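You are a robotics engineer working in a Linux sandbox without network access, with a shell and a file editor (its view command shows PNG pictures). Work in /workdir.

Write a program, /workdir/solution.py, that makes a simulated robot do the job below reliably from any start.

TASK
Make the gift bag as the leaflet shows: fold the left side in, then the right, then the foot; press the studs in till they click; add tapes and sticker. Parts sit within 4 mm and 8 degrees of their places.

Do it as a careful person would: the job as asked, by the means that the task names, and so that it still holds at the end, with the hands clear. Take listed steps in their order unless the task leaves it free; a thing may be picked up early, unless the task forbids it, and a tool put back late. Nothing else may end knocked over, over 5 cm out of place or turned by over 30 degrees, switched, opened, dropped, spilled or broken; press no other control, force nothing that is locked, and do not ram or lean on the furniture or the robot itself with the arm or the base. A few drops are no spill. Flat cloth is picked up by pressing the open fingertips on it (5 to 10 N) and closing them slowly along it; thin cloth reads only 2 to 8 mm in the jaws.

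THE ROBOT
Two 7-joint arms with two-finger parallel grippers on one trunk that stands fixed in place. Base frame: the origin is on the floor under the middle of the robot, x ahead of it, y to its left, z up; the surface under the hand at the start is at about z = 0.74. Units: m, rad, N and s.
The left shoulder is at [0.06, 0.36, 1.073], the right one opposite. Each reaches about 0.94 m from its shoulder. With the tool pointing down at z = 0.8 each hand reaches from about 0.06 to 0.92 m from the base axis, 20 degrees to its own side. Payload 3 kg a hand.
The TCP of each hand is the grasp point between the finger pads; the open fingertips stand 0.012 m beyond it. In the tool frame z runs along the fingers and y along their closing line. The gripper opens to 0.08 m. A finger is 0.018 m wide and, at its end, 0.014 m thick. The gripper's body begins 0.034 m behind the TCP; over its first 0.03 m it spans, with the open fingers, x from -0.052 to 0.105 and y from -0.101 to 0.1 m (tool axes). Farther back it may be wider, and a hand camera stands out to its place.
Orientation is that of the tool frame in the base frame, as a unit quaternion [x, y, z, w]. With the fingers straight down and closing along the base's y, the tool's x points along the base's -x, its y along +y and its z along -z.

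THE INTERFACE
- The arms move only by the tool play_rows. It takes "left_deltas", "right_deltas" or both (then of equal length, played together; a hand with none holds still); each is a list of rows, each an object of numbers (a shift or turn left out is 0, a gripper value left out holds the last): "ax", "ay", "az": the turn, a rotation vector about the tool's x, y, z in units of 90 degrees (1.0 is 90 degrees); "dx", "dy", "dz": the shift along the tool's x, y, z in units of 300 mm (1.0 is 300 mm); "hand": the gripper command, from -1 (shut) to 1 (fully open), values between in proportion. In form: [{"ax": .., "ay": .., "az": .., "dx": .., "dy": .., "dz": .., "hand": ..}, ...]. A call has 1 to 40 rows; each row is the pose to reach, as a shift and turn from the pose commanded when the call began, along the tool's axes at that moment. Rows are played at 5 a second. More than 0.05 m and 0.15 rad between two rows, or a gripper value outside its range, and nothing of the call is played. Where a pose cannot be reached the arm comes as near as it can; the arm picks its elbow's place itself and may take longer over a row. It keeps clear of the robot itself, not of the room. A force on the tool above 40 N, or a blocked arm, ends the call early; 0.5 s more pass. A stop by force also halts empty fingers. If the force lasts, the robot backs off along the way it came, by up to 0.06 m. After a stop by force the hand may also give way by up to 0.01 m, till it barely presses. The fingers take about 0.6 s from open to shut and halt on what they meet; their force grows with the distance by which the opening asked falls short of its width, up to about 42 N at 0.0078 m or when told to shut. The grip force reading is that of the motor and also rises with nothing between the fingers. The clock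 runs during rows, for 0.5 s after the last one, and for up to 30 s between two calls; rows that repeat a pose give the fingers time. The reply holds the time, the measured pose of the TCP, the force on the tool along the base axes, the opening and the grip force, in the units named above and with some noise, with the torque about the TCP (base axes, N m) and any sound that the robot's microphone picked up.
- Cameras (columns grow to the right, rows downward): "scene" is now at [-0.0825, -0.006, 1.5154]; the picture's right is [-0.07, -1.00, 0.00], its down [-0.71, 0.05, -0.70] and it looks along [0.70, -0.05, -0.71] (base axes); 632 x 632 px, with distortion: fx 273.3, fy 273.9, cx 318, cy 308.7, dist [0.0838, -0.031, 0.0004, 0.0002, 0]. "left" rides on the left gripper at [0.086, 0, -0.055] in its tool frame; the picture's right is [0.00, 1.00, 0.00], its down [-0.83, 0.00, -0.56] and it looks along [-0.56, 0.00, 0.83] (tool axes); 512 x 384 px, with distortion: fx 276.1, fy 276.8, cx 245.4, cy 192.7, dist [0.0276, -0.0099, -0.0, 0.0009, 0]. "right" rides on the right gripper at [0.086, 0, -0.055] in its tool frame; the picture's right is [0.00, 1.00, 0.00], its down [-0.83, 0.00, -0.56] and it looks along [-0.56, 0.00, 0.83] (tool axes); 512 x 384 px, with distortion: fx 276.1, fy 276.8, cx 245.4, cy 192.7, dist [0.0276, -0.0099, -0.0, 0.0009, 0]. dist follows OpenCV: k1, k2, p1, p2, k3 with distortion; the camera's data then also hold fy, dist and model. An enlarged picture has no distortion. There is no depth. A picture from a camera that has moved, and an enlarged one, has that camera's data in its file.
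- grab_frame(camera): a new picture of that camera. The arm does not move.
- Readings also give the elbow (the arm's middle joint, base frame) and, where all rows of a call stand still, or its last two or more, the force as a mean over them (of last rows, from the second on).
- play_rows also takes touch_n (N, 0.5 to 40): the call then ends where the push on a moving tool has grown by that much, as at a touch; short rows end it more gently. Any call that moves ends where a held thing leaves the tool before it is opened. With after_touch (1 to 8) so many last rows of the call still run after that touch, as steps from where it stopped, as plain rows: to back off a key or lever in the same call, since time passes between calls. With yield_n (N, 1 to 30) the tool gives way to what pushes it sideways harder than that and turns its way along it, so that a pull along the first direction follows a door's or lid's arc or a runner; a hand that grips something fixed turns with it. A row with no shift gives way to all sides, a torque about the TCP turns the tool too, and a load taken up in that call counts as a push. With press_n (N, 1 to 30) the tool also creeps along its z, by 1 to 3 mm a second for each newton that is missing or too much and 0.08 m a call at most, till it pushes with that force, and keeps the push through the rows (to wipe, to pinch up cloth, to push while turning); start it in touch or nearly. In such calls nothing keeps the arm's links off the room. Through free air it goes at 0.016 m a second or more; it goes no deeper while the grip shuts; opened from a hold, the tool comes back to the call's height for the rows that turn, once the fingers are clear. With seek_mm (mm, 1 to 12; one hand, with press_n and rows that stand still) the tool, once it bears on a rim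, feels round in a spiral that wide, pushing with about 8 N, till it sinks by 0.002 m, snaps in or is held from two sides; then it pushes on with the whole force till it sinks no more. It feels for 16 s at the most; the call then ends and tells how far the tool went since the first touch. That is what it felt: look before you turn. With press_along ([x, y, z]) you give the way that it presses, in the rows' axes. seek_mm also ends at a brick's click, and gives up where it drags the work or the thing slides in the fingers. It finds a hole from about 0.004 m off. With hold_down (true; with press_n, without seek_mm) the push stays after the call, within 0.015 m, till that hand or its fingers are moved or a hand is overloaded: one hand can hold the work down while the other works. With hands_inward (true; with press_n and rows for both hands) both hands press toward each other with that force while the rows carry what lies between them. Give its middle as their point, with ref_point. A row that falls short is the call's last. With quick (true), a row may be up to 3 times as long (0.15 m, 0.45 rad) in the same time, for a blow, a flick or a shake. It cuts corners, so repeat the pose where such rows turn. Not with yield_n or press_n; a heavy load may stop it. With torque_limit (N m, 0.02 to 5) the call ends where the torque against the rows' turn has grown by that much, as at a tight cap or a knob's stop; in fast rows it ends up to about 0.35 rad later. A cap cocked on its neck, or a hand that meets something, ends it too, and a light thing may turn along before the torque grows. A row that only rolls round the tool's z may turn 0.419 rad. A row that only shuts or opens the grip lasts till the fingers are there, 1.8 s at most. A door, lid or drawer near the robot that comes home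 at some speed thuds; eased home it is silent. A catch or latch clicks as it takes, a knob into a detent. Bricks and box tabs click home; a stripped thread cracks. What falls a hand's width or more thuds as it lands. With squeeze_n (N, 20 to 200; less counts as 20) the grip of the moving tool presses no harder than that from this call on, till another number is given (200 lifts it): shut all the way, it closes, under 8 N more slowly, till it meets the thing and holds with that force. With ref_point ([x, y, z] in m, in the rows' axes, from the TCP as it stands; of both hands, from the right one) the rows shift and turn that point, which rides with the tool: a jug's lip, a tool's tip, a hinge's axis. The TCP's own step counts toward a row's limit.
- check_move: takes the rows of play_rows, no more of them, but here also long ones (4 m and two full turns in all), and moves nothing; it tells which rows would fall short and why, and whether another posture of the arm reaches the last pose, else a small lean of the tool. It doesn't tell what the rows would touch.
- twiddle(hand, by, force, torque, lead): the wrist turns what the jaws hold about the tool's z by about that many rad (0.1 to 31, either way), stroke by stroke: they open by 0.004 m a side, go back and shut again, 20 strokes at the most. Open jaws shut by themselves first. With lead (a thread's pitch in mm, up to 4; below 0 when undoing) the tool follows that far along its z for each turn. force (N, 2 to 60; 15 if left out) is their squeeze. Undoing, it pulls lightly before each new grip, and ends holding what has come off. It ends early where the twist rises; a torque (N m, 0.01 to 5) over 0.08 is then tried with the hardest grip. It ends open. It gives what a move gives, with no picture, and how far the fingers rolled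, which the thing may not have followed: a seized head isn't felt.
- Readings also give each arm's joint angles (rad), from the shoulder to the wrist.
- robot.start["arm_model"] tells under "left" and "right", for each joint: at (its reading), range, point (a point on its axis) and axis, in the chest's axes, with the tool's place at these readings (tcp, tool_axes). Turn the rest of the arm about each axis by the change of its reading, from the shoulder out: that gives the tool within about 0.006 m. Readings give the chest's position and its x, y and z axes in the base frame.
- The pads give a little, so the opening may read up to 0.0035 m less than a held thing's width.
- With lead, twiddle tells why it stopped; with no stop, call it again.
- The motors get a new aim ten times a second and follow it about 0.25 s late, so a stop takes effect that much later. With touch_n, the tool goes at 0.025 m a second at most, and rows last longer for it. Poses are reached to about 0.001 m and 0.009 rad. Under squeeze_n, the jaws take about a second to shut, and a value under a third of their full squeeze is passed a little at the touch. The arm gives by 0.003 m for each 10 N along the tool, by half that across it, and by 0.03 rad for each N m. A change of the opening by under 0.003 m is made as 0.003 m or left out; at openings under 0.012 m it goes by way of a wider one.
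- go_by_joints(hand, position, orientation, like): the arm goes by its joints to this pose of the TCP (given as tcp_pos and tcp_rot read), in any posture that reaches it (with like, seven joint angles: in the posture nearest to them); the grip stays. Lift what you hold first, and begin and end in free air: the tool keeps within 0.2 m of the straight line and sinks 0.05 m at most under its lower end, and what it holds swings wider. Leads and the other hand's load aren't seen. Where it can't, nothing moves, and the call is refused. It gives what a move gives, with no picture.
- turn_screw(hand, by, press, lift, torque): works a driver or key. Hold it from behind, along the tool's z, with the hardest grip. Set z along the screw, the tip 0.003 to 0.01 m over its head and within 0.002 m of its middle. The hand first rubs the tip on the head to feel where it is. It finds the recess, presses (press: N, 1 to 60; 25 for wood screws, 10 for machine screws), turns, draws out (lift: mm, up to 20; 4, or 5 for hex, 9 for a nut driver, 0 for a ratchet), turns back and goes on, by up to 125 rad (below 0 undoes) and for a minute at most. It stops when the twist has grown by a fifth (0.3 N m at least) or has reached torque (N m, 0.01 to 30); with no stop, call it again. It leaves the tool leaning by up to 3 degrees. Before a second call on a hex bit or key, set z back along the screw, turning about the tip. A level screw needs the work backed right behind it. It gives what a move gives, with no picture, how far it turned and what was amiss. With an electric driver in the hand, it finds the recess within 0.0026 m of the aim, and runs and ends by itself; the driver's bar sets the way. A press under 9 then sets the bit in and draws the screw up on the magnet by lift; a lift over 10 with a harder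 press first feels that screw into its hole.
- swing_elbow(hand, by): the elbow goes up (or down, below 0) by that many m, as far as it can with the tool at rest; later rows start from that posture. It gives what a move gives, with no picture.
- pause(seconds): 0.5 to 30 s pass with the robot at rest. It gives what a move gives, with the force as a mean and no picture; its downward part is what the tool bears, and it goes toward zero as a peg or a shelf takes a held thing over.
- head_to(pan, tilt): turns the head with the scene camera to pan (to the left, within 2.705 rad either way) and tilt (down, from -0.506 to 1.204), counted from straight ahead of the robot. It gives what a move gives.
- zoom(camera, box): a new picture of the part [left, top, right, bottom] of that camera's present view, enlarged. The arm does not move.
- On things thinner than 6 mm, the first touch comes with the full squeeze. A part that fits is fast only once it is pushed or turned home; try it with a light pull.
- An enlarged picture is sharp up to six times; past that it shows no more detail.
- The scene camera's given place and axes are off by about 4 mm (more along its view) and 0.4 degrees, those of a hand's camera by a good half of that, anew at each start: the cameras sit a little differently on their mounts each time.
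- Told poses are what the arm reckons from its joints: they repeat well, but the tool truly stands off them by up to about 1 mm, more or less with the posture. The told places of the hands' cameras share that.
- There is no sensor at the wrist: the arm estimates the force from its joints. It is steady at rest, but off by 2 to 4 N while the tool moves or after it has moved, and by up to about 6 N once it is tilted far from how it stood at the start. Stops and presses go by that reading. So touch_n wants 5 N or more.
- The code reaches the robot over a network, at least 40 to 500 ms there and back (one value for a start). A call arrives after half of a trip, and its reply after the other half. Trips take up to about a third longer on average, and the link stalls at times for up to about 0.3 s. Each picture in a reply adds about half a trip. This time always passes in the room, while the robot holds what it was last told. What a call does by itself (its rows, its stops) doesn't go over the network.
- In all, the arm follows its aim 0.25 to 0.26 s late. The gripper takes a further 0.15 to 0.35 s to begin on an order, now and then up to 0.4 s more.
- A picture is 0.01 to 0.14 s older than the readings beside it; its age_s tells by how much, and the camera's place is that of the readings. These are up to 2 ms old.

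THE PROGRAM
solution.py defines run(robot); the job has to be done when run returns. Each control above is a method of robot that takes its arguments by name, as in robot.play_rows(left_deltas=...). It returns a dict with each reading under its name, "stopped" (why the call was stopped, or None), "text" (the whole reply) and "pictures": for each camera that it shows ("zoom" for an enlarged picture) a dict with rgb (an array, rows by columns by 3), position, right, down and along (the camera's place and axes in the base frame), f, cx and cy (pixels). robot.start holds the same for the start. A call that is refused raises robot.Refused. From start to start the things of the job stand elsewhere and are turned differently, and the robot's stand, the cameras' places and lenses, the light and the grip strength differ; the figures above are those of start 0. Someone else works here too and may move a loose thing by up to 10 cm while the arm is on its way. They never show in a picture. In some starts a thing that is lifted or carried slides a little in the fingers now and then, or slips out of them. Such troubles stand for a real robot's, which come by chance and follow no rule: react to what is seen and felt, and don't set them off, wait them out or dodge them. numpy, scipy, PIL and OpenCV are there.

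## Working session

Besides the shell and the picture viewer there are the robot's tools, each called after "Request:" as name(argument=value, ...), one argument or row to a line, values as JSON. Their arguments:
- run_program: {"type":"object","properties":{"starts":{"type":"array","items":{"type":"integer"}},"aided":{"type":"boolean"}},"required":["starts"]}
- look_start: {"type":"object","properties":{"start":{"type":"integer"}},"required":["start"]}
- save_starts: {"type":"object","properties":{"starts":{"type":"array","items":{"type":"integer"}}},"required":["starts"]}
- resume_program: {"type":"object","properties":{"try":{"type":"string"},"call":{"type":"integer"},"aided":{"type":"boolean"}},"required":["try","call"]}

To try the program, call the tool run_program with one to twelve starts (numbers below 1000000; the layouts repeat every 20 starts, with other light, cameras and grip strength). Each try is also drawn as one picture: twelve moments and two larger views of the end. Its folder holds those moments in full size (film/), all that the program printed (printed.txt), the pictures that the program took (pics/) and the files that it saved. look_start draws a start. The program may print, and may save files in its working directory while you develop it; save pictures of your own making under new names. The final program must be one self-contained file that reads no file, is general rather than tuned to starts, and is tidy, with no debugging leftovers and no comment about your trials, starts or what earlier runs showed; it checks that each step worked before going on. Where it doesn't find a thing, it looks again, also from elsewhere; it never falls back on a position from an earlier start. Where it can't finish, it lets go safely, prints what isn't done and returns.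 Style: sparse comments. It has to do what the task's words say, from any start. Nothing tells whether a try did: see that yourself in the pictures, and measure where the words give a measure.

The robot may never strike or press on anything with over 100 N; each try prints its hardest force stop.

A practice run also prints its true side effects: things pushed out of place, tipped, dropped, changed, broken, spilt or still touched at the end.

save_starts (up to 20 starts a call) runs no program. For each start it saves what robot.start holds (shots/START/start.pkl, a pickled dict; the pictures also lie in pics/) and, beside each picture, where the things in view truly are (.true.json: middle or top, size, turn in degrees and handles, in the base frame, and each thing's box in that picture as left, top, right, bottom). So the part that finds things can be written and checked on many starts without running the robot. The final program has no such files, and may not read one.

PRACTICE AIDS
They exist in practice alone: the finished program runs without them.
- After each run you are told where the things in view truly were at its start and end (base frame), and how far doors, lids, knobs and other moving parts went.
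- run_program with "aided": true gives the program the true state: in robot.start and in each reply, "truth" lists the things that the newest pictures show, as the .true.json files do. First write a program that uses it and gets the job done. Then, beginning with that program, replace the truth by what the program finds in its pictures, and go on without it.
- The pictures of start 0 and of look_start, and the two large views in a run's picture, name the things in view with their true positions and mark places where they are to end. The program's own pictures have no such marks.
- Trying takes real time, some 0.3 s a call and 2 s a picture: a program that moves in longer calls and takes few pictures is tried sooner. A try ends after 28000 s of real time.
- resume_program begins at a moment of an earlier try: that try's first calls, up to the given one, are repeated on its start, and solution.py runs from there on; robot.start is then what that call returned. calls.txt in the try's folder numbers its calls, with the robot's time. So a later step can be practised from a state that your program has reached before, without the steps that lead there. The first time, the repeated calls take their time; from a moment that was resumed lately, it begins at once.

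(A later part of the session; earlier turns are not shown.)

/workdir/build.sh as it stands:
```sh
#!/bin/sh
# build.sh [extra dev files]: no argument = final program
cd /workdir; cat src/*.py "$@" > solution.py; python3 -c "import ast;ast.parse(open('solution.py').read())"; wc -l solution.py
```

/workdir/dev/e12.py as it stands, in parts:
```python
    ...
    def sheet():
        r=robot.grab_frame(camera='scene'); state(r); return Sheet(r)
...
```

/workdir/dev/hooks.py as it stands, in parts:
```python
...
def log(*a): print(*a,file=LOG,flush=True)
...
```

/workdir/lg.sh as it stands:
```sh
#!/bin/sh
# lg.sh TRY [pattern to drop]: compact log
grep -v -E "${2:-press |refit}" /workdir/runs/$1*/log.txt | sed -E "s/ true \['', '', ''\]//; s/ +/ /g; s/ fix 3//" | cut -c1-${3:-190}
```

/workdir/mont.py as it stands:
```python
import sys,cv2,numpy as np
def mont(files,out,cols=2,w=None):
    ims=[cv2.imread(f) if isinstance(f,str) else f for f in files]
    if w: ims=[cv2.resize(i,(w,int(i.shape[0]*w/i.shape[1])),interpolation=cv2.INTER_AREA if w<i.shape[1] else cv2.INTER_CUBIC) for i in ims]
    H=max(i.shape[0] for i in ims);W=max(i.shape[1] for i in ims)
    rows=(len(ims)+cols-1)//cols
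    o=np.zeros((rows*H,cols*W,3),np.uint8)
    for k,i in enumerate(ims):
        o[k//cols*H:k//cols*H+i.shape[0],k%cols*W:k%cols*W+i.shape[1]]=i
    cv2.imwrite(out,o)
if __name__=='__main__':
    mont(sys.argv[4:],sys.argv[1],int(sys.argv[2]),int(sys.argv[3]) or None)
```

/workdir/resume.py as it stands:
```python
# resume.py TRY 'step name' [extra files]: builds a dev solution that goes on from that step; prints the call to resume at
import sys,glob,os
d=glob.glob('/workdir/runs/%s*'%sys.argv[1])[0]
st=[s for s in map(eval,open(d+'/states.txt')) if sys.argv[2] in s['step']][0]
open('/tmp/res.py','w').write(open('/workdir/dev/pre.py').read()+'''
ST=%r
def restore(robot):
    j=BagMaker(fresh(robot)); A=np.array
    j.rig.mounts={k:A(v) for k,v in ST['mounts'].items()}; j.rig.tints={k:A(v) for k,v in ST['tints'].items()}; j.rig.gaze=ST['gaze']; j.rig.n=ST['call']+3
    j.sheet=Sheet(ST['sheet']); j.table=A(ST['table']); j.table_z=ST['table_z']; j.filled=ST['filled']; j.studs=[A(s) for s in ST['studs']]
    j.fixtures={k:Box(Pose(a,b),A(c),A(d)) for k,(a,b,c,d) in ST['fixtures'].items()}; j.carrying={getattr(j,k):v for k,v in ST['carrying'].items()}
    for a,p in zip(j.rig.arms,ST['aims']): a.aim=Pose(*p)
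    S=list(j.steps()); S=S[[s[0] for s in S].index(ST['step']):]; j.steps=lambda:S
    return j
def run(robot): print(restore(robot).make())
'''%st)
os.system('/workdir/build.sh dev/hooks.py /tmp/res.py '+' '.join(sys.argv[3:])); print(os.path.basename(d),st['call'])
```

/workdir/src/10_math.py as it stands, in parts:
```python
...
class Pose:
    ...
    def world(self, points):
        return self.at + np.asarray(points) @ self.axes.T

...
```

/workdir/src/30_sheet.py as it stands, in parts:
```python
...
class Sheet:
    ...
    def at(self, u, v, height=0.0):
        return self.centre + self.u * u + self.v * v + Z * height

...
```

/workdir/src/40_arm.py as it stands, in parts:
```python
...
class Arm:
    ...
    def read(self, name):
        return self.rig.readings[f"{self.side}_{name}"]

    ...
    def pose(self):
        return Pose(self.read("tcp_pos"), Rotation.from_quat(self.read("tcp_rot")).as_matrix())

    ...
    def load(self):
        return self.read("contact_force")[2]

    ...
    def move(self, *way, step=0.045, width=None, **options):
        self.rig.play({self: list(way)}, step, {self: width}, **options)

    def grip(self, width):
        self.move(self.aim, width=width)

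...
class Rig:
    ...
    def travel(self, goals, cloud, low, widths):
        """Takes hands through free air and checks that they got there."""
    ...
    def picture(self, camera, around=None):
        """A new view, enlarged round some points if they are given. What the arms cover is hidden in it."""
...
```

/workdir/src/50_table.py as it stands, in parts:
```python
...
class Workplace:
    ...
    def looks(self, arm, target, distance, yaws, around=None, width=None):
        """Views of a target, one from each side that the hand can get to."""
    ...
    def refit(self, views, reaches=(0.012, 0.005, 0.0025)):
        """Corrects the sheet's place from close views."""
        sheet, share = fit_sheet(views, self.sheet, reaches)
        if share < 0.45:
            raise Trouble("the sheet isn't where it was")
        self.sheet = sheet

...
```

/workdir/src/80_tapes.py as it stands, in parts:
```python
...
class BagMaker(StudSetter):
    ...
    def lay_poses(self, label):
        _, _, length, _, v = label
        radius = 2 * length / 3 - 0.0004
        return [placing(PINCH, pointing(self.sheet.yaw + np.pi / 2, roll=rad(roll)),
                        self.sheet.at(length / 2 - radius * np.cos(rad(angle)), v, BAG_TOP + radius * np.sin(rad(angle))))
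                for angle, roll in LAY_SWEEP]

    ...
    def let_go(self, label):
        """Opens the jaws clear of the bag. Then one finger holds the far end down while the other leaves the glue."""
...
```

```bash
cd /workdir && ls runs | tail -30 && ls runs/058* runs/057* | head -80 && cat dev/trace.py dev/trace2.py dev/close.py dev/hooks.py dev/pre.py
```

```text
033_start41
034_start41
035_start41
036_start41
037_start40
037_start42
037_start43
037_start45
037_start46
038_start43
039_start46
040_start46
041_start46
042_start46
043_start46
044_start46
045_start46
046_start46
047_start46
048_start46
049_start46
050_start46
051_start46
052_start46
053_start46
054_start46
055_start46
056_start46
057_start46
058_start46
runs/057_start46:
calls.txt
cl01.png
cl02.png
cl03.png
cl04.png
cl05.png
cl06.png
cl07.png
cl08.png
cl09.png
cl10.png
cl11.png
cl12.png
cl13.png
cl14.png
cl15.png
cl16.png
cl17.png
cl18.png
film
film.png
log.txt
pics
printed.txt
solution.py
states.txt

runs/058_start46:
calls.txt
cl01.png
cl02.png
cl03.png
cl04.png
cl05.png
cl06.png
cl07.png
cl08.png
cl09.png
cl10.png
cl11.png
cl12.png
cl13.png
cl14.png
cl15.png
cl16.png
cl17.png
cl18.png
cl19.png
cl20.png
cl21.png
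cl22.png
cl23.png
cl24.png
film
film.png
log.txt
pics
printed.txt
solution.py
states.txt

def tr(self,tag,label):
    v=self.rig.picture('right',self.right.pose.world(np.array([(0,-.06,0.0),(0,.06,0.06)])))
    t=T(self,'printed sheet'); o=''; S=self.sheet
    if t:
        S=self.sheet.moved(np.array(t[0]['centre'])*(1,1,0)+Z*self.sheet.centre[2],rad(t[0]['yaw']))
        o=str(t[0]['centre'])+str([(S.local(np.array(q['centre']))*1e3-(0,label[4]*1e3,0),round(q['yaw']-t[0]['yaw']),q.get('tilt')) for q in T(self,'white tape strip')+T(self,'purple sticker') if apart(np.array(q['centre']),self.right.pose.at)<0.045 and abs(S.local(np.array(q['centre']))[1]-label[4])<0.02])
    g=np.array([[S.at(u,label[4]+w,0.003) for u in np.arange(0.055,-0.04,-0.00025)] for w in np.arange(-0.03,0.025,0.00025)])
    im=v.sample(v.rgb,v.project(g)).astype(np.uint8)[:,:,::-1].copy(); x=int((0.055-label[2]/2)/0.00025); cv2.line(im,(x,0),(x,250),(255,0,255)); cv2.putText(im,str(tag),(2,20),0,.7,(0,255,255),2); tr.n=getattr(tr,'n',0)+1; cv2.imwrite('tr%02d.png'%tr.n,im)
    log('  tr',tag,o.replace('array',''),np.round(self.right.read('contact_force'),1),'tcp',(S.local(self.right.pose.at)*1e3-(0,label[4]*1e3,0)).round(1),'w %.1f'%(self.right.width*1e3))
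def lab_true(j,l,tag): tr(j,tag,l)
_lg=BagMaker.let_go
def lg(s,l): tr(s,'laid',l); _lg(s,l)
BagMaker.let_go=lg
_g=Arm.grip
def g(a,w):
    _g(a,w)
    if w==0.024 and a.side=='right': tr(JOB[0],'24',JOB[1])
Arm.grip=g
_p=Arm.press
def p(a,t,f):
    _p(a,t,f)
    if f==12 and a.side=='right': tr(JOB[0],'flat',JOB[1])
Arm.press=p

def cl(self,tag):
    v=self.rig.picture('right',self.right.pose.world(np.array([(0,-.045,0.0),(0,.03,0.02)])))
    im=v.rgb.astype(np.uint8)[:,:,::-1].copy(); cv2.putText(im,str(tag),(2,30),0,1,(0,255,255),2); cl.n=getattr(cl,'n',0)+1; cv2.imwrite('cl%02d.png'%cl.n,im)
    t=T(self,'printed sheet'); o=''
    if t:
        S=self.sheet.moved(np.array(t[0]['centre']),rad(t[0]['yaw']))
        o=str(t[0]['centre'])+str([(S.local(np.array(q['centre']))*1e3,round(q['yaw']-t[0]['yaw']),q.get('tilt')) for q in T(self,'white tape strip')+T(self,'purple sticker') if apart(np.array(q['centre']),self.right.pose.at)<0.045])
    log('  cl',tag,o.replace('array',''),np.round(self.right.read('contact_force'),1),(self.right.pose.at*1e3).round(1),'w %.1f'%(self.right.width*1e3))


# ---- dev hooks
np.set_printoptions(precision=1,suppress=True,linewidth=200)
import time as _time
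LOG=open('log.txt','w')
def log(*a): print(*a,file=LOG,flush=True)
_call=Rig.call
def call(self,name,**k):
    r=_call(self,name,**k); self.n=getattr(self,'n',0)+1
    if name in('grab_frame','zoom') and 'truth' in r:
        self.truth=r['truth']
    if 'clock' in r: self.clock=r['clock']
    odd=[l for l in r['text'].splitlines() if l.startswith('heard') or 'short' in l or 'someone' in l.lower()]
    if odd or r.get('stopped'): log('   !',self.n,odd,r.get('stopped'))
    return r
Rig.call=call
def T(job,name): return [t for t in getattr(job.rig,'truth',[]) if t['name']==name]
def sheet_err(job):
    t=T(job,'printed sheet'); s=job.sheet
    if not t or s is None: return ''
    an=[(T(job,'printed sheet %s flap'%n) or [{}])[0].get('now') for n in('left','right','foot')]
    return 'S(%.3f %.3f %.0f) err %s %.1f ang %s true %s'%(*s.centre[:2],deg(s.yaw),(s.centre-t[0]['centre']-Z*0.001)*1e3,deg(wrap(s.yaw-rad(t[0]['yaw']))),deg(s.angles).round(),[re.sub(r'[^0-9.]','',str(a))[:5] for a in an])
import re
def hook(cls,name,after=None,before=None):
    f=getattr(cls,name)
    def g(self,*a,**k):
        rig=getattr(self,'rig',self)
        if before: log('%4d %5.0f >%s'%(getattr(rig,'n',0),getattr(rig,'clock',0),name),before(self,*a))
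        r=f(self,*a,**k)
        if after: log('%4d %5.0f  %s'%(rig.n,getattr(rig,'clock',0),name),after(self,r,*a))
        return r
    setattr(cls,name,g)
def stud_err(job,r,*a):
    t=T(job,'gold press stud'); o='at %s tilt %.0f az %.0f misfit %.2f %s'%(r.centre*1e3,deg(r.tilt),deg(azimuth(r.axis)),r.misfit,r.crisp)
    if t:
        t=min(t,key=lambda t:apart(np.array(t['centre']),r.centre)); o+=' err %s true tilt %s'%((r.centre-0.002*r.axis-t['centre'])*1e3,t['tilt'])
    return o+' others %s'%sorted({(int(round(deg(s.tilt),-1)),round(float(m),1)) for m,s in r.fits},key=lambda x:x[1])[:3]
def lab_err(job,r,label):
    o='' if r is None else 'seen %s %.1f'%(job.sheet.local(r[0].at)[:2]*1e3,deg(r[2]))
    t=T(job,'printed sheet')
    if t:
        s=job.sheet.moved(np.array(t[0]['centre']),rad(t[0]['yaw']))
        o+=' true '+str([(s.local(np.array(q['centre']))*1e3,round(q['yaw']-t[0]['yaw'],1)) for q in T(job,'white tape strip')+T(job,'purple sticker') if apart(np.array(q['centre']),s.at(0,label[4]))<0.03])
    return o
hook(Workplace,'survey',lambda j,r:sheet_err(j)+' studs %s fix %d'%([(p[:2]*1e3).round().astype(int).tolist() for p in j.studs],len(j.fixtures)))
hook(Workplace,'calibrate',lambda j,r:sheet_err(j)+' mounts %s'%{k:(v*1e3).round(2).tolist() for k,v in j.rig.mounts.items()})
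hook(Workplace,'refit',lambda j,r,*a:sheet_err(j))
hook(Workplace,'free_shift',lambda j,r,*a:'%s cost %.3f room %.3f'%(r[0]*1e3,r[1],r[2]))
hook(Workplace,'drag',before=lambda j,s:s*1e3)
hook(Arm,'press',lambda a,r,t,f:'%s want %.0f load %.1f depth %.1f sunk %.1f'%(a.side,f,a.load,(t.at-a.aim.at)[2]*1e3,(t.at-a.pose.at)[2]*1e3))
hook(Folder,'fold',before=lambda j,f:f)
hook(Tidier,'examine',stud_err)
hook(Tidier,'grasp_plan',lambda j,r,s:'yaw %.0f pitch %.0f room %.3f'%(deg(j.left.yaw(r[0])),deg(np.arcsin(r[0].axes[2,0])),r[1]))
hook(Tidier,'pick',lambda j,r,s:'w %.4f'%j.left.width)
hook(Tidier,'set_aside',lambda j,r:'%s pitch %.0f'%(r*1e3,deg(np.arcsin(j.left.aim.axes[2,0]))))
hook(StudSetter,'push_home',lambda j,r,t:r)
hook(BagMaker,'peel',lambda j,r,l:'w %.4f'%j.right.width)
hook(BagMaker,'label_error',lab_err)
def dump(j,n):
    if j.sheet is not None:
        L=lambda a:np.asarray(a).tolist()
        st=dict(step=n,call=j.rig.n,mounts={k:L(v) for k,v in j.rig.mounts.items()},tints={k:L(v) for k,v in j.rig.tints.items()},sheet=L(j.sheet.state),table=L(j.table),table_z=float(j.table_z),
            filled=j.filled,studs=[L(s) for s in j.studs],fixtures={k:(L(b.pose.at),L(b.pose.axes),L(b.low),L(b.high)) for k,b in j.fixtures.items()},carrying={a.side:l for a,l in j.carrying.items() if isinstance(l,tuple)},gaze=j.rig.gaze,aims=[(L(a.aim.at),L(a.aim.axes)) for a in j.rig.arms])
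        print(repr(st),file=open('states.txt','a'))
    return n
hook(BagMaker,'attempt',before=lambda j,n,*a:dump(j,n))
hook(BagMaker,'recover',before=lambda j:'')
hook(BagMaker,'landing_miss',lambda j,r,l:'%s'%(j.sheet.local(j.sheet.centre+r)*1e3))
def lab_true(job,label,tag):
    job.rig.picture('right'); t=T(job,'printed sheet')
    if t:
        s=job.sheet.moved(np.array(t[0]['centre']),rad(t[0]['yaw']))
        log('      ',tag,'bag',job.sheet.local(s.centre)*1e3,[(s.local(np.array(q['centre']))*1e3-(0,label[4]*1e3,0),q.get('tilt')) for q in T(job,'white tape strip')+T(job,'purple sticker') if apart(np.array(q['centre']),s.at(0,label[4]))<0.03])
_mv0=Arm.move
def mv0(self,*a,**k):
    if isinstance(k.get('width'),np.ndarray): lab_true(JOB[0],JOB[1],'pressed')
    if k.get('step')==0.004 and len(a)==1 and self.side=='right' and abs((a[0].at-self.aim.at)[2]-0.05)<1e-6:
        lab_true(JOB[0],JOB[1],'open %.1fN'%self.load)
    return _mv0(self,*a,**k)
Arm.move=mv0
JOB=[0,0]
def setjob(j,l): JOB[:]=j,l; return ''
hook(BagMaker,'lay',before=setjob)

# ---- dev: make a resumed start look like a fresh one
def fresh(robot):
    if len(robot.start.get('pictures',{}))<3:
        s=dict(robot.start)
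        if 'left_tcp_pos' not in s: s=dict(robot.pause(seconds=0.5))
        s['pictures']={c:robot.grab_frame(camera=c)['pictures'][c] for c in('left','right','scene')}
        robot.start=s
    return robot
```

View /workdir/start0/pics/000_scene.png

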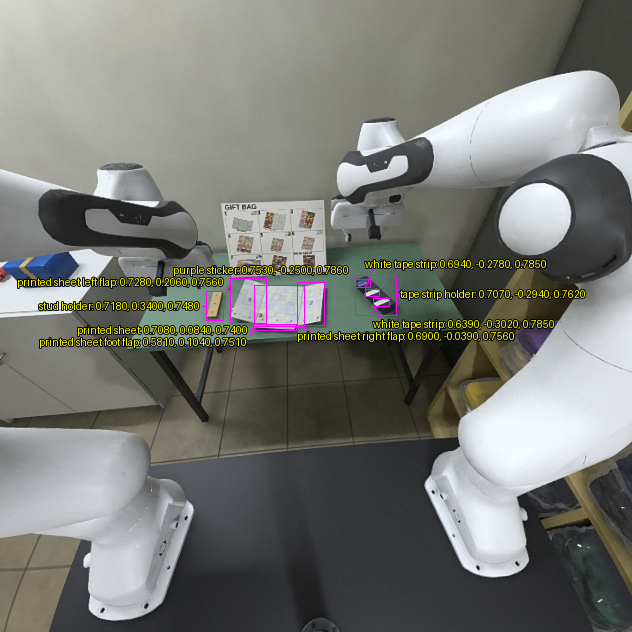

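```bash
cd /workdir && python3 mont.py /tmp/a.png 6 300 runs/057_start46/cl*.png && ./lg.sh 057 | tail -50; tail -60 runs/058_start46/solution.py | head -70
```

```text
 215 0 >attempt taking the first tape
 218 338 survey S(0.497 -0.008 -89) err [ 2.7 -0.1 0.2] 0.3 ang [180. 180. 167.] studs []
 218 338 free_shift [0. 0. 0.] cost 0.000 room 0.028
 229 356 peel w 0.0002
 229 356 >attempt laying the first tape
 249 381 >attempt smoothing the first tape
 249 381 >attempt taking the second tape
 252 386 survey S(0.497 -0.009 -89) err [ 2.6 -0.3 0.3] -0.6 ang [180. 180. 167.] studs []
 252 386 free_shift [0. 0. 0.] cost 0.000 room 0.028
 263 404 peel w 0.0000
 263 404 >attempt laying the second tape
 284 430 >attempt smoothing the second tape
 284 430 >attempt taking the sticker
 287 435 survey S(0.496 -0.009 -89) err [ 2.4 -0.2 0.3] -0.6 ang [180. 180. 167.] studs []
 287 435 free_shift [0. 0. 0.] cost 0.000 room 0.028
 298 453 peel w 0.0000
 298 453 >attempt laying the sticker
 317 477 >attempt smoothing the sticker
 317 477 >attempt parking
hook(BagMaker,'recover',before=lambda j:'')
hook(BagMaker,'landing_miss',lambda j,r,l:'%s'%(j.sheet.local(j.sheet.centre+r)*1e3))
def lab_true(job,label,tag):
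    job.rig.picture('right'); t=T(job,'printed sheet')
    if t:
        s=job.sheet.moved(np.array(t[0]['centre']),rad(t[0]['yaw']))
        log('      ',tag,'bag',job.sheet.local(s.centre)*1e3,[(s.local(np.array(q['centre']))*1e3-(0,label[4]*1e3,0),q.get('tilt')) for q in T(job,'white tape strip')+T(job,'purple sticker') if apart(np.array(q['centre']),s.at(0,label[4]))<0.03])
_mv0=Arm.move
def mv0(self,*a,**k):
    if isinstance(k.get('width'),np.ndarray): lab_true(JOB[0],JOB[1],'pressed')
    if k.get('step')==0.004 and len(a)==1 and self.side=='right' and abs((a[0].at-self.aim.at)[2]-0.05)<1e-6:
        lab_true(JOB[0],JOB[1],'open %.1fN'%self.load)
    return _mv0(self,*a,**k)
Arm.move=mv0
JOB=[0,0]
def setjob(j,l): JOB[:]=j,l; return ''
hook(BagMaker,'lay',before=setjob)

# ---- dev: make a resumed start look like a fresh one
def fresh(robot):
    if len(robot.start.get('pictures',{}))<3:
        s=dict(robot.start)
        if 'left_tcp_pos' not in s: s=dict(robot.pause(seconds=0.5))
        s['pictures']={c:robot.grab_frame(camera=c)['pictures'][c] for c in('left','right','scene')}
        robot.start=s
    return robot

ST={'step': 'taking the first tape', 'call': 212, 'mounts': {'left': [0.0021085457039358504, -0.0007551642714198369, 0.003983265065172918, 0.0022304437059331023, -9.99849759923143e-05, -0.004978325602482355], 'right': [-0.00042183329460283555, -0.0009549435588002562, 0.005252416849284436, -0.0013060440973988745, -0.0004098045828499754, -0.00038237599369398675], 'scene': [0.0007594774294812765, -0.0005845860129719971, 0.0017013344507166646, 0.0020873925450894783, -0.0006623084824866316, -0.0012492187453642144]}, 'tints': {'scene': [0.18463897705078125, 0.007623434066772461], 'left': [0.22498607635498047, -0.0007488727569580078], 'right': [0.1997852325439453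, -0.01565694808959961]}, 'sheet': [0.493480721590585, -0.00718282187175683, 0.7412227309284163, -1.5362500829614514, 3.1326196540574998, 3.110898856182302, 2.911984313906338], 'table': [[0.5432162727617371, -0.6984818074905239, 0.7402359125302757], [0.33093780606674933, -0.6004407458571794, 0.7402359125302757], [0.2891517445061647, -0.5142691319277, 0.7402359125302757], [0.29240615936526393, 0.4806034992826858, 0.7402359125302757], [0.30215361432924703, 0.49676764614674623, 0.7402359125302757], [0.8115670935938856, 0.4974766612142257, 0.7402359125302757], [0.8384947539090987, 0.4894340647023159, 0.7402359125302757], [0.8355388752382268, -0.6841274803513406, 0.7402359125302757], [0.8125132357813761, -0.6983622059386174, 0.7402359125302758]], 'table_z': 0.7402359125302757, 'filled': [(0.0, -0.09), (-0.055, -0.09), (0.055, -0.09)], 'studs': [], 'fixtures': {'leaflet': ([0.636, -0.042000000000000016, 0.7402359125302757], [[0.014285228382023285, 0.8659370353481568, 0.49994898045952474], [-0.9998979609190496, 0.01237137067769464, 0.007142614191011642], [0.0, -0.4999999999999999, 0.8660254037844386]], [-0.21, 0.0, 0.0], [0.21, 0.0, 0.305]), 'stud holder': ([0.47, 0.24, 0.7402359125302757], [[2.220446049250313e-16, 1.0, 0.0], [-1.0, 2.220446049250313e-16, 0.0], [0.0, 0.0, 1.0]], [-0.018, -0.07, 0.0], [0.018, 0.07, 0.016]), 'tape holder': ([0.534, -0.388, 0.7402359125302757], [[-0.5646424733950354, 0.8253356149096782, 0.0], [-0.8253356149096782, -0.5646424733950354, 0.0], [0.0, 0.0, 0.9999999999999999]], [-0.025, -0.095, 0.0], [0.025, 0.095, 0.045])}, 'carrying': {}, 'gaze': (0.0, 0.9), 'aims': [([0.4054340866841358, -0.06525854900151765, 0.8189227309284164], [[-0.999403337862227, -0.03453937274820357, 0.0], [-0.03453937274820356, 0.999403337862227, 0.0], [0.0, 0.0, -1.0]]), ([0.42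, -0.48, 1.1], [[-1.0, 0.0, 0.0], [0.0, 1.0, 0.0], [0.0, 0.0, -1.0]])]}
def restore(robot):
    j=BagMaker(fresh(robot)); A=np.array
    j.rig.mounts={k:A(v) for k,v in ST['mounts'].items()}; j.rig.tints={k:A(v) for k,v in ST['tints'].items()}; j.rig.gaze=ST['gaze']; j.rig.n=ST['call']+3
    j.sheet=Sheet(ST['sheet']); j.table=A(ST['table']); j.table_z=ST['table_z']; j.filled=ST['filled']; j.studs=[A(s) for s in ST['studs']]
    j.fixtures={k:Box(Pose(a,b),A(c),A(d)) for k,(a,b,c,d) in ST['fixtures'].items()}; j.carrying={getattr(j,k):v for k,v in ST['carrying'].items()}
    for a,p in zip(j.rig.arms,ST['aims']): a.aim=Pose(*p)
    S=list(j.steps()); S=S[[s[0] for s in S].index(ST['step']):]; j.steps=lambda:S
    return j
def run(robot): print(restore(robot).make())
LV={'first tape':0.0003,'second tape':0.0006,'sticker':0.001}
_ps=BagMaker.pinch_steps
def ps(label,pose):
    s=_ps(label,pose); s[-1]=(s[-1][0],LV[label[0]]); return s
BagMaker.pinch_steps=staticmethod(ps)
def lay(self,label):
    arm=self.right
    self.refit(list(self.looks(arm, self.sheet.at(0, -0.01), 0.26, [0.0])))
    poses = self.lay_poses(label)
    self.travel(arm, poses[0] + Z * 0.02, low=0.11)
    cl(self,'air'); log('grip',arm.width,arm.read('finger_force'))
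    for k in range(7):
        arm.grip(0.016); cl(self,k)
        arm.grip(LV[label[0]]); log('grip',arm.width,arm.read('finger_force'))
    arm.move(*poses[:6],step=0.004)
    del self.carrying[arm]
    self.let_go(label)
BagMaker.lay=lay
def lab_true(*a): pass
BagMaker.smooth=lambda s,l:None
def cl(self,tag):
    v=self.rig.picture('right',self.right.pose.world(np.array([(0,-.02,0.05),(0,.02,-0.012),(0.015,.02,0.05)])))
    im=v.rgb.astype(np.uint8)[:,100:412,::-1].copy(); cv2.putText(im,str(tag),(2,30),0,1,(0,255,255),2); cl.n=getattr(cl,'n',0)+1; cv2.imwrite('cl%02d.png'%cl.n,im)
```

View /tmp/a.png

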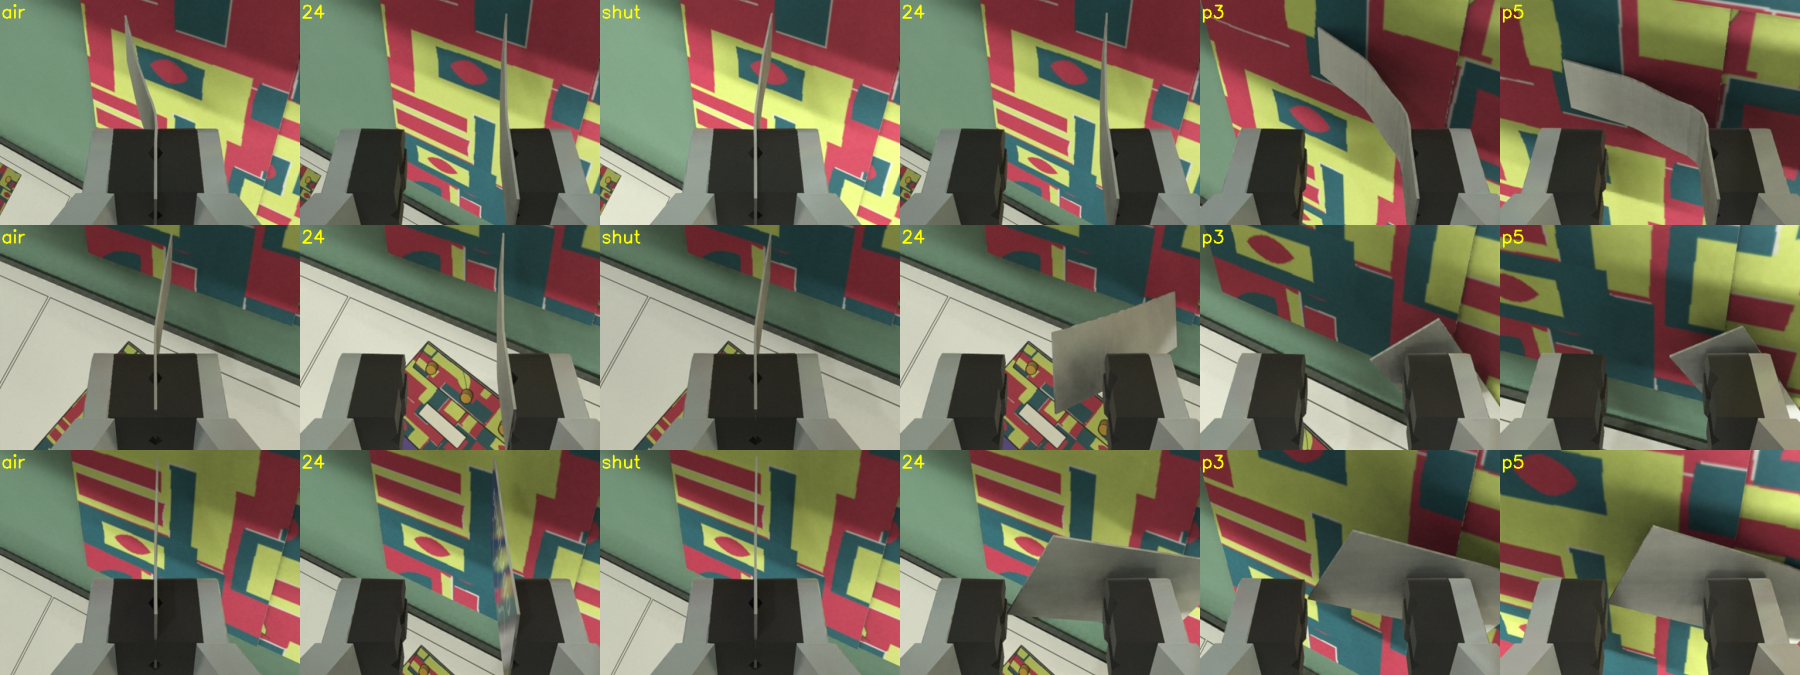

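```bash
cd /workdir && grep -n "LABELS\|RACK_TOP" src/*.py | head; python3 - <<'E'
import json,glob
for f in sorted(glob.glob('shots/0/*/*.true.json')+glob.glob('shots/0/*.true.json'))[:1]:
    d=json.load(open(f))
    for t in (d if isinstance(d,list) else d.get('things',d)):
        print(t)
E
cat > /tmp/x.py <<'E'
def run(robot):
    j=restore(robot); a=j.right
    for sq in (200,20):
      for w in (0.001,0.0012,0.0015,0.002,0.0025,0.003,0.004):
        a.move(a.aim,width=0.016,squeeze_n=sq); a.move(a.aim,a.aim,a.aim,a.aim,a.aim,width=w)
        log(sq,w,a.width,a.read('finger_force'))
E
python3 resume.py 037_start46 'taking the first tape' /tmp/x.py
```

```text
src/10_math.py:25:LABELS = (("first tape", "white", 0.06, 0.019, -0.035), ("second tape", "white", 0.06, 0.019, 0.08),
src/35_parts.py:5:RACK_TOP = 0.045
src/35_parts.py:9:            "tape holder": ("foreign", 0.0, (-0.025, -0.095, 0), (0.025, 0.095, RACK_TOP))}
src/50_table.py:23:            boxes.append(Box(self.fixtures["tape holder"].pose, (-0.052, -0.08, RACK_TOP), (0.0, 0.08, RACK_TOP)))
src/80_tapes.py:16:        score, pose = find_label(self.overview, label, rack.world((-0.02, 0, RACK_TOP)), azimuth(rack.axes[:, 0]), 0.08, 0.001)
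src/80_tapes.py:173:        for label, (verb, step) in product(LABELS, (("taking", self.peel), ("laying", self.lay), ("smoothing", self.smooth))):
{'name': 'printed sheet', 'centre': [0.708, 0.084, 0.74], 'size': [0.16, 0.22, 0.001], 'yaw': -99.0, 'tilt': 0, 'foot_top_z': [0.74, 0.741], 'box': [47, 158, 163, 272]}
{'name': 'white tape strip', 'centre': [0.639, -0.302, 0.785], 'size': [0.06, 0.019, 0.0], 'yaw': -66.0, 'tilt': 0, 'foot_top_z': [0.784, 0.786]}
{'name': 'white tape strip', 'centre': [0.694, -0.278, 0.785], 'size': [0.06, 0.019, 0.0], 'yaw': -66.0, 'tilt': 0, 'foot_top_z': [0.784, 0.786]}
{'name': 'purple sticker', 'centre': [0.753, -0.25, 0.786], 'size': [0.052, 0.03, 0.0], 'yaw': -66.0, 'tilt': 0, 'foot_top_z': [0.785, 0.786]}
{'name': 'gold press stud', 'centre': [0.689, 0.266, 0.747], 'size': [0.014, 0.014, 0.014], 'yaw': 38.0, 'tilt': 0, 'foot_top_z': [0.74, 0.754], 'box': [217, 213, 226, 223]}
{'name': 'gold press stud', 'centre': [0.815, 0.303, 0.747], 'size': [0.014, 0.014, 0.014], 'yaw': 67.0, 'tilt': 0, 'foot_top_z': [0.74, 0.754], 'box': [240, 266, 248, 274]}
{'name': 'gold press stud', 'centre': [0.645, 0.16, 0.748], 'size': [0.014, 0.014, 0.014], 'yaw': -151.0, 'tilt': 0, 'foot_top_z': [0.741, 0.755], 'box': [145, 191, 156, 201]}
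{'name': 'tape strip holder', 'centre': [0.707, -0.294, 0.762], 'size': [0.05, 0.19, 0.045], 'yaw': -66.0, 'tilt': 0, 'foot_top_z': [0.74, 0.785]}
{'name': 'printed sheet right flap', 'centre': [0.69, -0.039, 0.756], 'handles': [[0.684, -0.074, 0.769]], 'moves': 'turns', 'axis': [-0.99, 0.16, 0.0], 'pivot': [0.696, 0.005, 0.742], 'now': 19.7, 'shut_open': [180.0, 0.0], 'box': [-23, 160, 76, 273]}
{'name': 'printed sheet foot flap', 'centre': [0.581, 0.104, 0.751], 'handles': [[0.575, 0.13, 0.758]], 'moves': 'turns', 'axis': [0.16, 0.99, 0.0], 'pivot': [0.599, 0.101, 0.743], 'now': 32.0, 'shut_open': [180.0, 0.0], 'box': [36, 143, 162, 174]}
{'name': 'stud holder', 'centre': [0.718, 0.34, 0.748], 'size': [0.036, 0.14, 0.016], 'yaw': -90.0, 'tilt': 0, 'foot_top_z': [0.74, 0.756], 'box': [254, 194, 280, 263]}
{'name': 'printed sheet left flap', 'centre': [0.728, 0.206, 0.756], 'handles': [[0.698, 0.247, 0.769]], 'moves': 'turns', 'axis': [0.99, -0.16, 0.0], 'pivot': [0.721, 0.163, 0.741], 'now': 19.7, 'shut_open': [180.0, 0.0], 'box': [162, 175, 218, 290]}
1665 solution.py
037_start46 212
```

Request:
resume_program(
  try="037_start46",
  call=212,
  aided=true,
)

```text
start 46: the program ran to its end; ended at 381 s after 31 calls; force stops 0; side effects: none; picture: runs/059_start46/film.png
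truly, at the start (base frame, m): printed sheet middle [0.457, -0.036, 0.74], turned -64.0 degrees; white tape strip middle [0.488, -0.333, 0.785], turned -124.0 degrees; white tape strip middle [0.538, -0.367, 0.785], turned -124.0 degrees; purple sticker middle [0.592, -0.402, 0.786], turned -124.0 degrees; gold press stud middle [0.417, 0.187, 0.747], turned -106.0 degrees; gold press stud middle [0.593, 0.283, 0.747], turned -99.0 degrees; gold press stud middle [0.425, -0.043, 0.748], turned -37.0 degrees; leaflet middle [0.73, -0.039, 0.873], turned -89.0 degrees; printed sheet right flap middle [0.512, -0.147, 0.756], turned to 19.7 degrees (shut 180.0, open 0.0); tape strip holder middle [0.531, -0.386, 0.762], turned -124.0 degrees; stud holder middle [0.468, 0.24, 0.748], turned -90.0 degrees; printed sheet left flap middle [0.404, 0.075, 0.756], turned to 19.7 degrees (shut 180.0, open 0.0); printed sheet foot flap middle [0.342, -0.092, 0.751], turned to 32.0 degrees (shut 180.0, open 0.0)
truly, at the end (base frame, m): printed sheet middle [0.494, -0.008, 0.74], turned -89.0 degrees; white tape strip middle [0.488, -0.333, 0.785], turned -124.0 degrees; white tape strip middle [0.538, -0.367, 0.785], turned -124.0 degrees; purple sticker middle [0.592, -0.402, 0.786], turned -124.0 degrees; gold press stud middle [0.404, 0.045, 0.749], turned -15.0 degrees; gold press stud middle [0.406, -0.065, 0.749], turned -97.0 degrees; gold press stud middle [0.405, -0.01, 0.749], turned -36.0 degrees; printed sheet foot flap middle [0.404, -0.01, 0.745], turned to 179.6 degrees (shut 180.0, open 0.0); printed sheet right flap middle [0.496, -0.042, 0.744], turned to 179.7 degrees (shut 180.0, open 0.0); printed sheet left flap middle [0.495, 0.026, 0.742], turned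 to 179.6 degrees (shut 180.0, open 0.0); leaflet middle [0.73, -0.039, 0.873], turned -89.0 degrees; stud holder middle [0.468, 0.24, 0.748], turned -90.0 degrees; tape strip holder middle [0.531, -0.386, 0.762], turned -124.0 degrees
truly, parts that move: printed sheet right flap turns from 180 (shut) to 0 (open) degrees: 19.7 at the start, 19.7 to 179.7 on the way, 179.7 at the end; printed sheet left flap turns from 180 (shut) to 0 (open) degrees: 19.7 at the start, 19.7 to 179.6 on the way, 179.6 at the end; printed sheet foot flap turns from 180 (shut) to 0 (open) degrees: 32 at the start, 32 to 179.6 on the way, 179.6 at the end
```

```bash
cd /workdir && ./lg.sh 059
```

```text
200 0.001 0.0 27.2
200 0.0012 0.0 29.2
200 0.0015 0.0 29.6
200 0.002 0.0021 0.0
200 0.0025 0.0021 0.0
200 0.003 0.0021 0.0
200 0.004 0.004 0.1
20 0.001 0.0 7.2
20 0.0012 0.0 7.1
20 0.0015 0.0 7.3
20 0.002 0.0008 0.0
20 0.0025 0.0017 0.0
20 0.003 0.0021 0.1
20 0.004 0.0044 0.0
```

```bash
cd /workdir && cat > /tmp/x.py <<'E'
GAP=0.0
_ps=BagMaker.pinch_steps
def ps(label,pose):
    s=_ps(label,pose); s[-1]=(s[-1][0],GAP); return s
BagMaker.pinch_steps=staticmethod(ps)
_peel=BagMaker.peel
def peel(self,label):
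    self.right.move(self.right.aim,squeeze_n=20); _peel(self,label)
BagMaker.peel=peel
def lay(self,label):
    arm=self.right
    self.refit(list(self.looks(arm, self.sheet.at(0, -0.01), 0.26, [0.0])))
    poses = self.lay_poses(label)
    self.travel(arm, poses[0] + Z * 0.02, low=0.11)
    cl(self,'air'); log('grip',arm.width,arm.read('finger_force'))
    for k in range(7):
        arm.grip(0.016); cl(self,k)
        arm.grip(GAP); log('grip',arm.width,arm.read('finger_force'))
    arm.move(*poses[:6],step=0.004)
    del self.carrying[arm]
    self.let_go(label)
BagMaker.lay=lay
def lab_true(*a): pass
BagMaker.smooth=lambda s,l:None
def cl(self,tag):
    v=self.rig.picture('right',self.right.pose.world(np.array([(0,-.02,0.05),(0,.02,-0.012),(0.015,.02,0.05)])))
    im=v.rgb.astype(np.uint8)[:,100:412,::-1].copy(); cv2.putText(im,str(tag),(2,30),0,1,(0,255,255),2); cl.n=getattr(cl,'n',0)+1; cv2.imwrite('cl%02d.png'%cl.n,im)
E
cp /tmp/x.py dev/cycles.py; python3 resume.py 037_start46 'taking the first tape' /tmp/x.py
```

```text
1686 solution.py
037_start46 212
```

Request:
resume_program(
  try="037_start46",
  call=212,
  aided=true,
)

```text
start 46: the program ran to its end; ended at 584 s after 143 calls; force stops 0; side effects: none; picture: runs/060_start46/film.png
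truly, at the start (base frame, m): printed sheet middle [0.457, -0.036, 0.74], turned -64.0 degrees; white tape strip middle [0.488, -0.333, 0.785], turned -124.0 degrees; white tape strip middle [0.538, -0.367, 0.785], turned -124.0 degrees; purple sticker middle [0.592, -0.402, 0.786], turned -124.0 degrees; gold press stud middle [0.417, 0.187, 0.747], turned -106.0 degrees; gold press stud middle [0.593, 0.283, 0.747], turned -99.0 degrees; gold press stud middle [0.425, -0.043, 0.748], turned -37.0 degrees; leaflet middle [0.73, -0.039, 0.873], turned -89.0 degrees; printed sheet right flap middle [0.512, -0.147, 0.756], turned to 19.7 degrees (shut 180.0, open 0.0); tape strip holder middle [0.531, -0.386, 0.762], turned -124.0 degrees; stud holder middle [0.468, 0.24, 0.748], turned -90.0 degrees; printed sheet left flap middle [0.404, 0.075, 0.756], turned to 19.7 degrees (shut 180.0, open 0.0); printed sheet foot flap middle [0.342, -0.092, 0.751], turned to 32.0 degrees (shut 180.0, open 0.0)
truly, at the end (base frame, m): printed sheet middle [0.492, -0.006, 0.74], turned -89.0 degrees; white tape strip middle [0.574, -0.003, 0.744], turned -89.0 degrees; white tape strip middle [0.459, -0.006, 0.744], turned -89.0 degrees; purple sticker middle [0.517, -0.008, 0.744], turned -91.0 degrees; gold press stud middle [0.402, 0.047, 0.749], turned -15.0 degrees; gold press stud middle [0.405, -0.063, 0.749], turned -97.0 degrees; gold press stud middle [0.403, -0.008, 0.749], turned -36.0 degrees; tape strip holder middle [0.53, -0.386, 0.762], turned -124.0 degrees; stud holder middle [0.468, 0.24, 0.748], turned -90.0 degrees
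truly, parts that move: printed sheet right flap turns from 180 (shut) to 0 (open) degrees: 19.7 at the start, 19.7 to 180.3 on the way, 180 at the end; printed sheet left flap turns from 180 (shut) to 0 (open) degrees: 19.7 at the start, 19.7 to 180.1 on the way, 179.8 at the end; printed sheet foot flap turns from 180 (shut) to 0 (open) degrees: 32 at the start, 32 to 179.6 on the way, 179.6 at the end
[]
```

```bash
cd /workdir && ./lg.sh 060 | grep -E "grip|peel|!" | tr '\n' ';'; python3 mont.py /tmp/a.png 8 200 runs/060_start46/cl*.png
```

```text
 230 358 peel w 0.0002;grip 0.0002 38.0;grip 0.0004 13.4;grip 0.0004 10.5;grip 0.0004 10.7;grip 0.0004 10.9;grip 0.0004 10.2;grip 0.0004 10.7;grip 0.0004 10.3; 275 445 peel w 0.0002;grip 0.0002 38.1;grip 0.0004 12.7;grip 0.0004 9.6;grip 0.0004 10.8;grip 0.0004 10.1;grip 0.0004 10.5;grip 0.0004 10.6;grip 0.0006 2.2; 322 532 peel w 0.0004;grip 0.0004 6.8;grip 0.0004 10.4;grip 0.0004 11.1;grip 0.0004 10.0;grip 0.0004 11.3;grip 0.0004 11.6;grip 0.0006 2.6;grip 0.0004 10.3;
```

View /tmp/a.png

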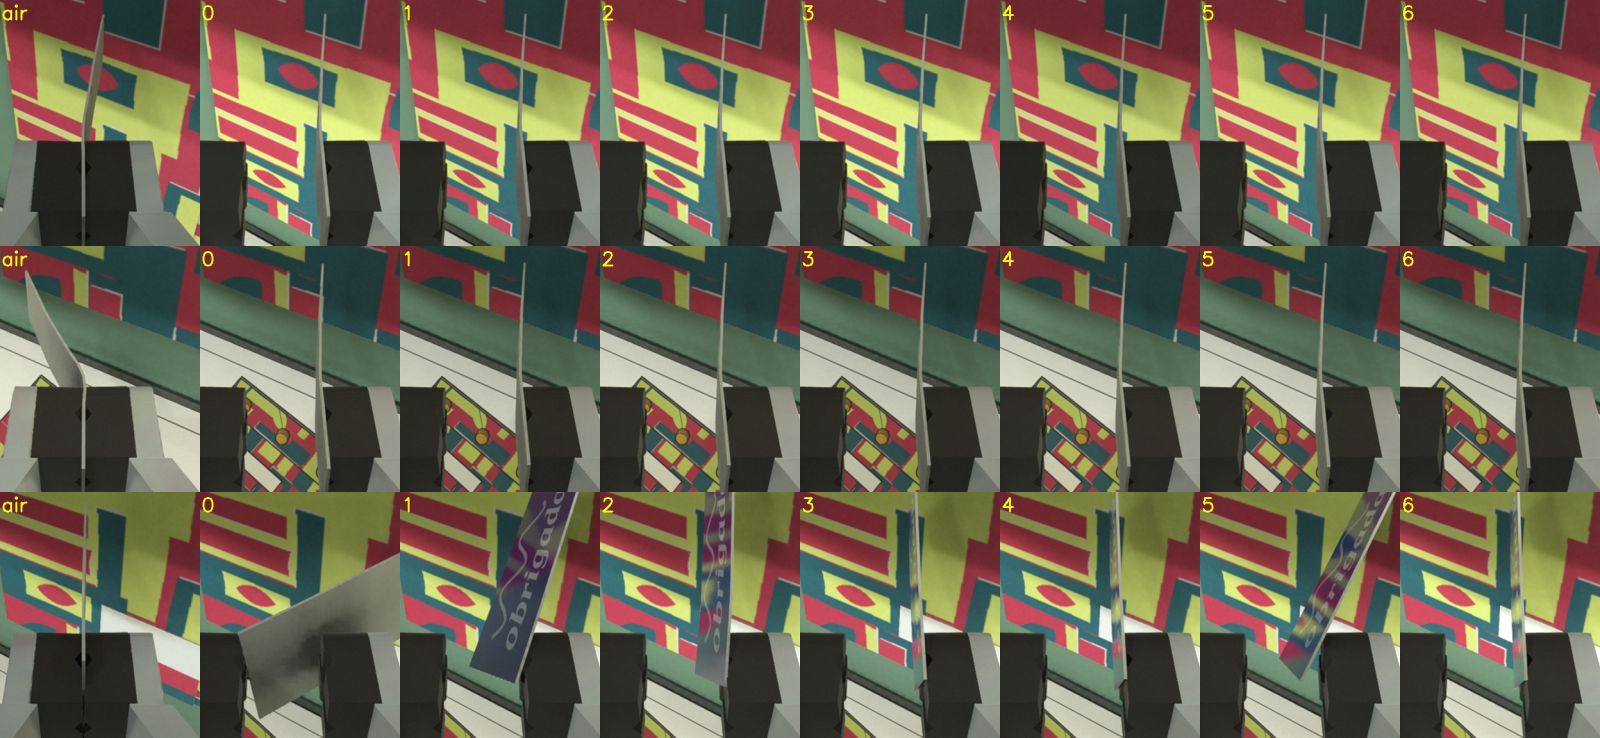

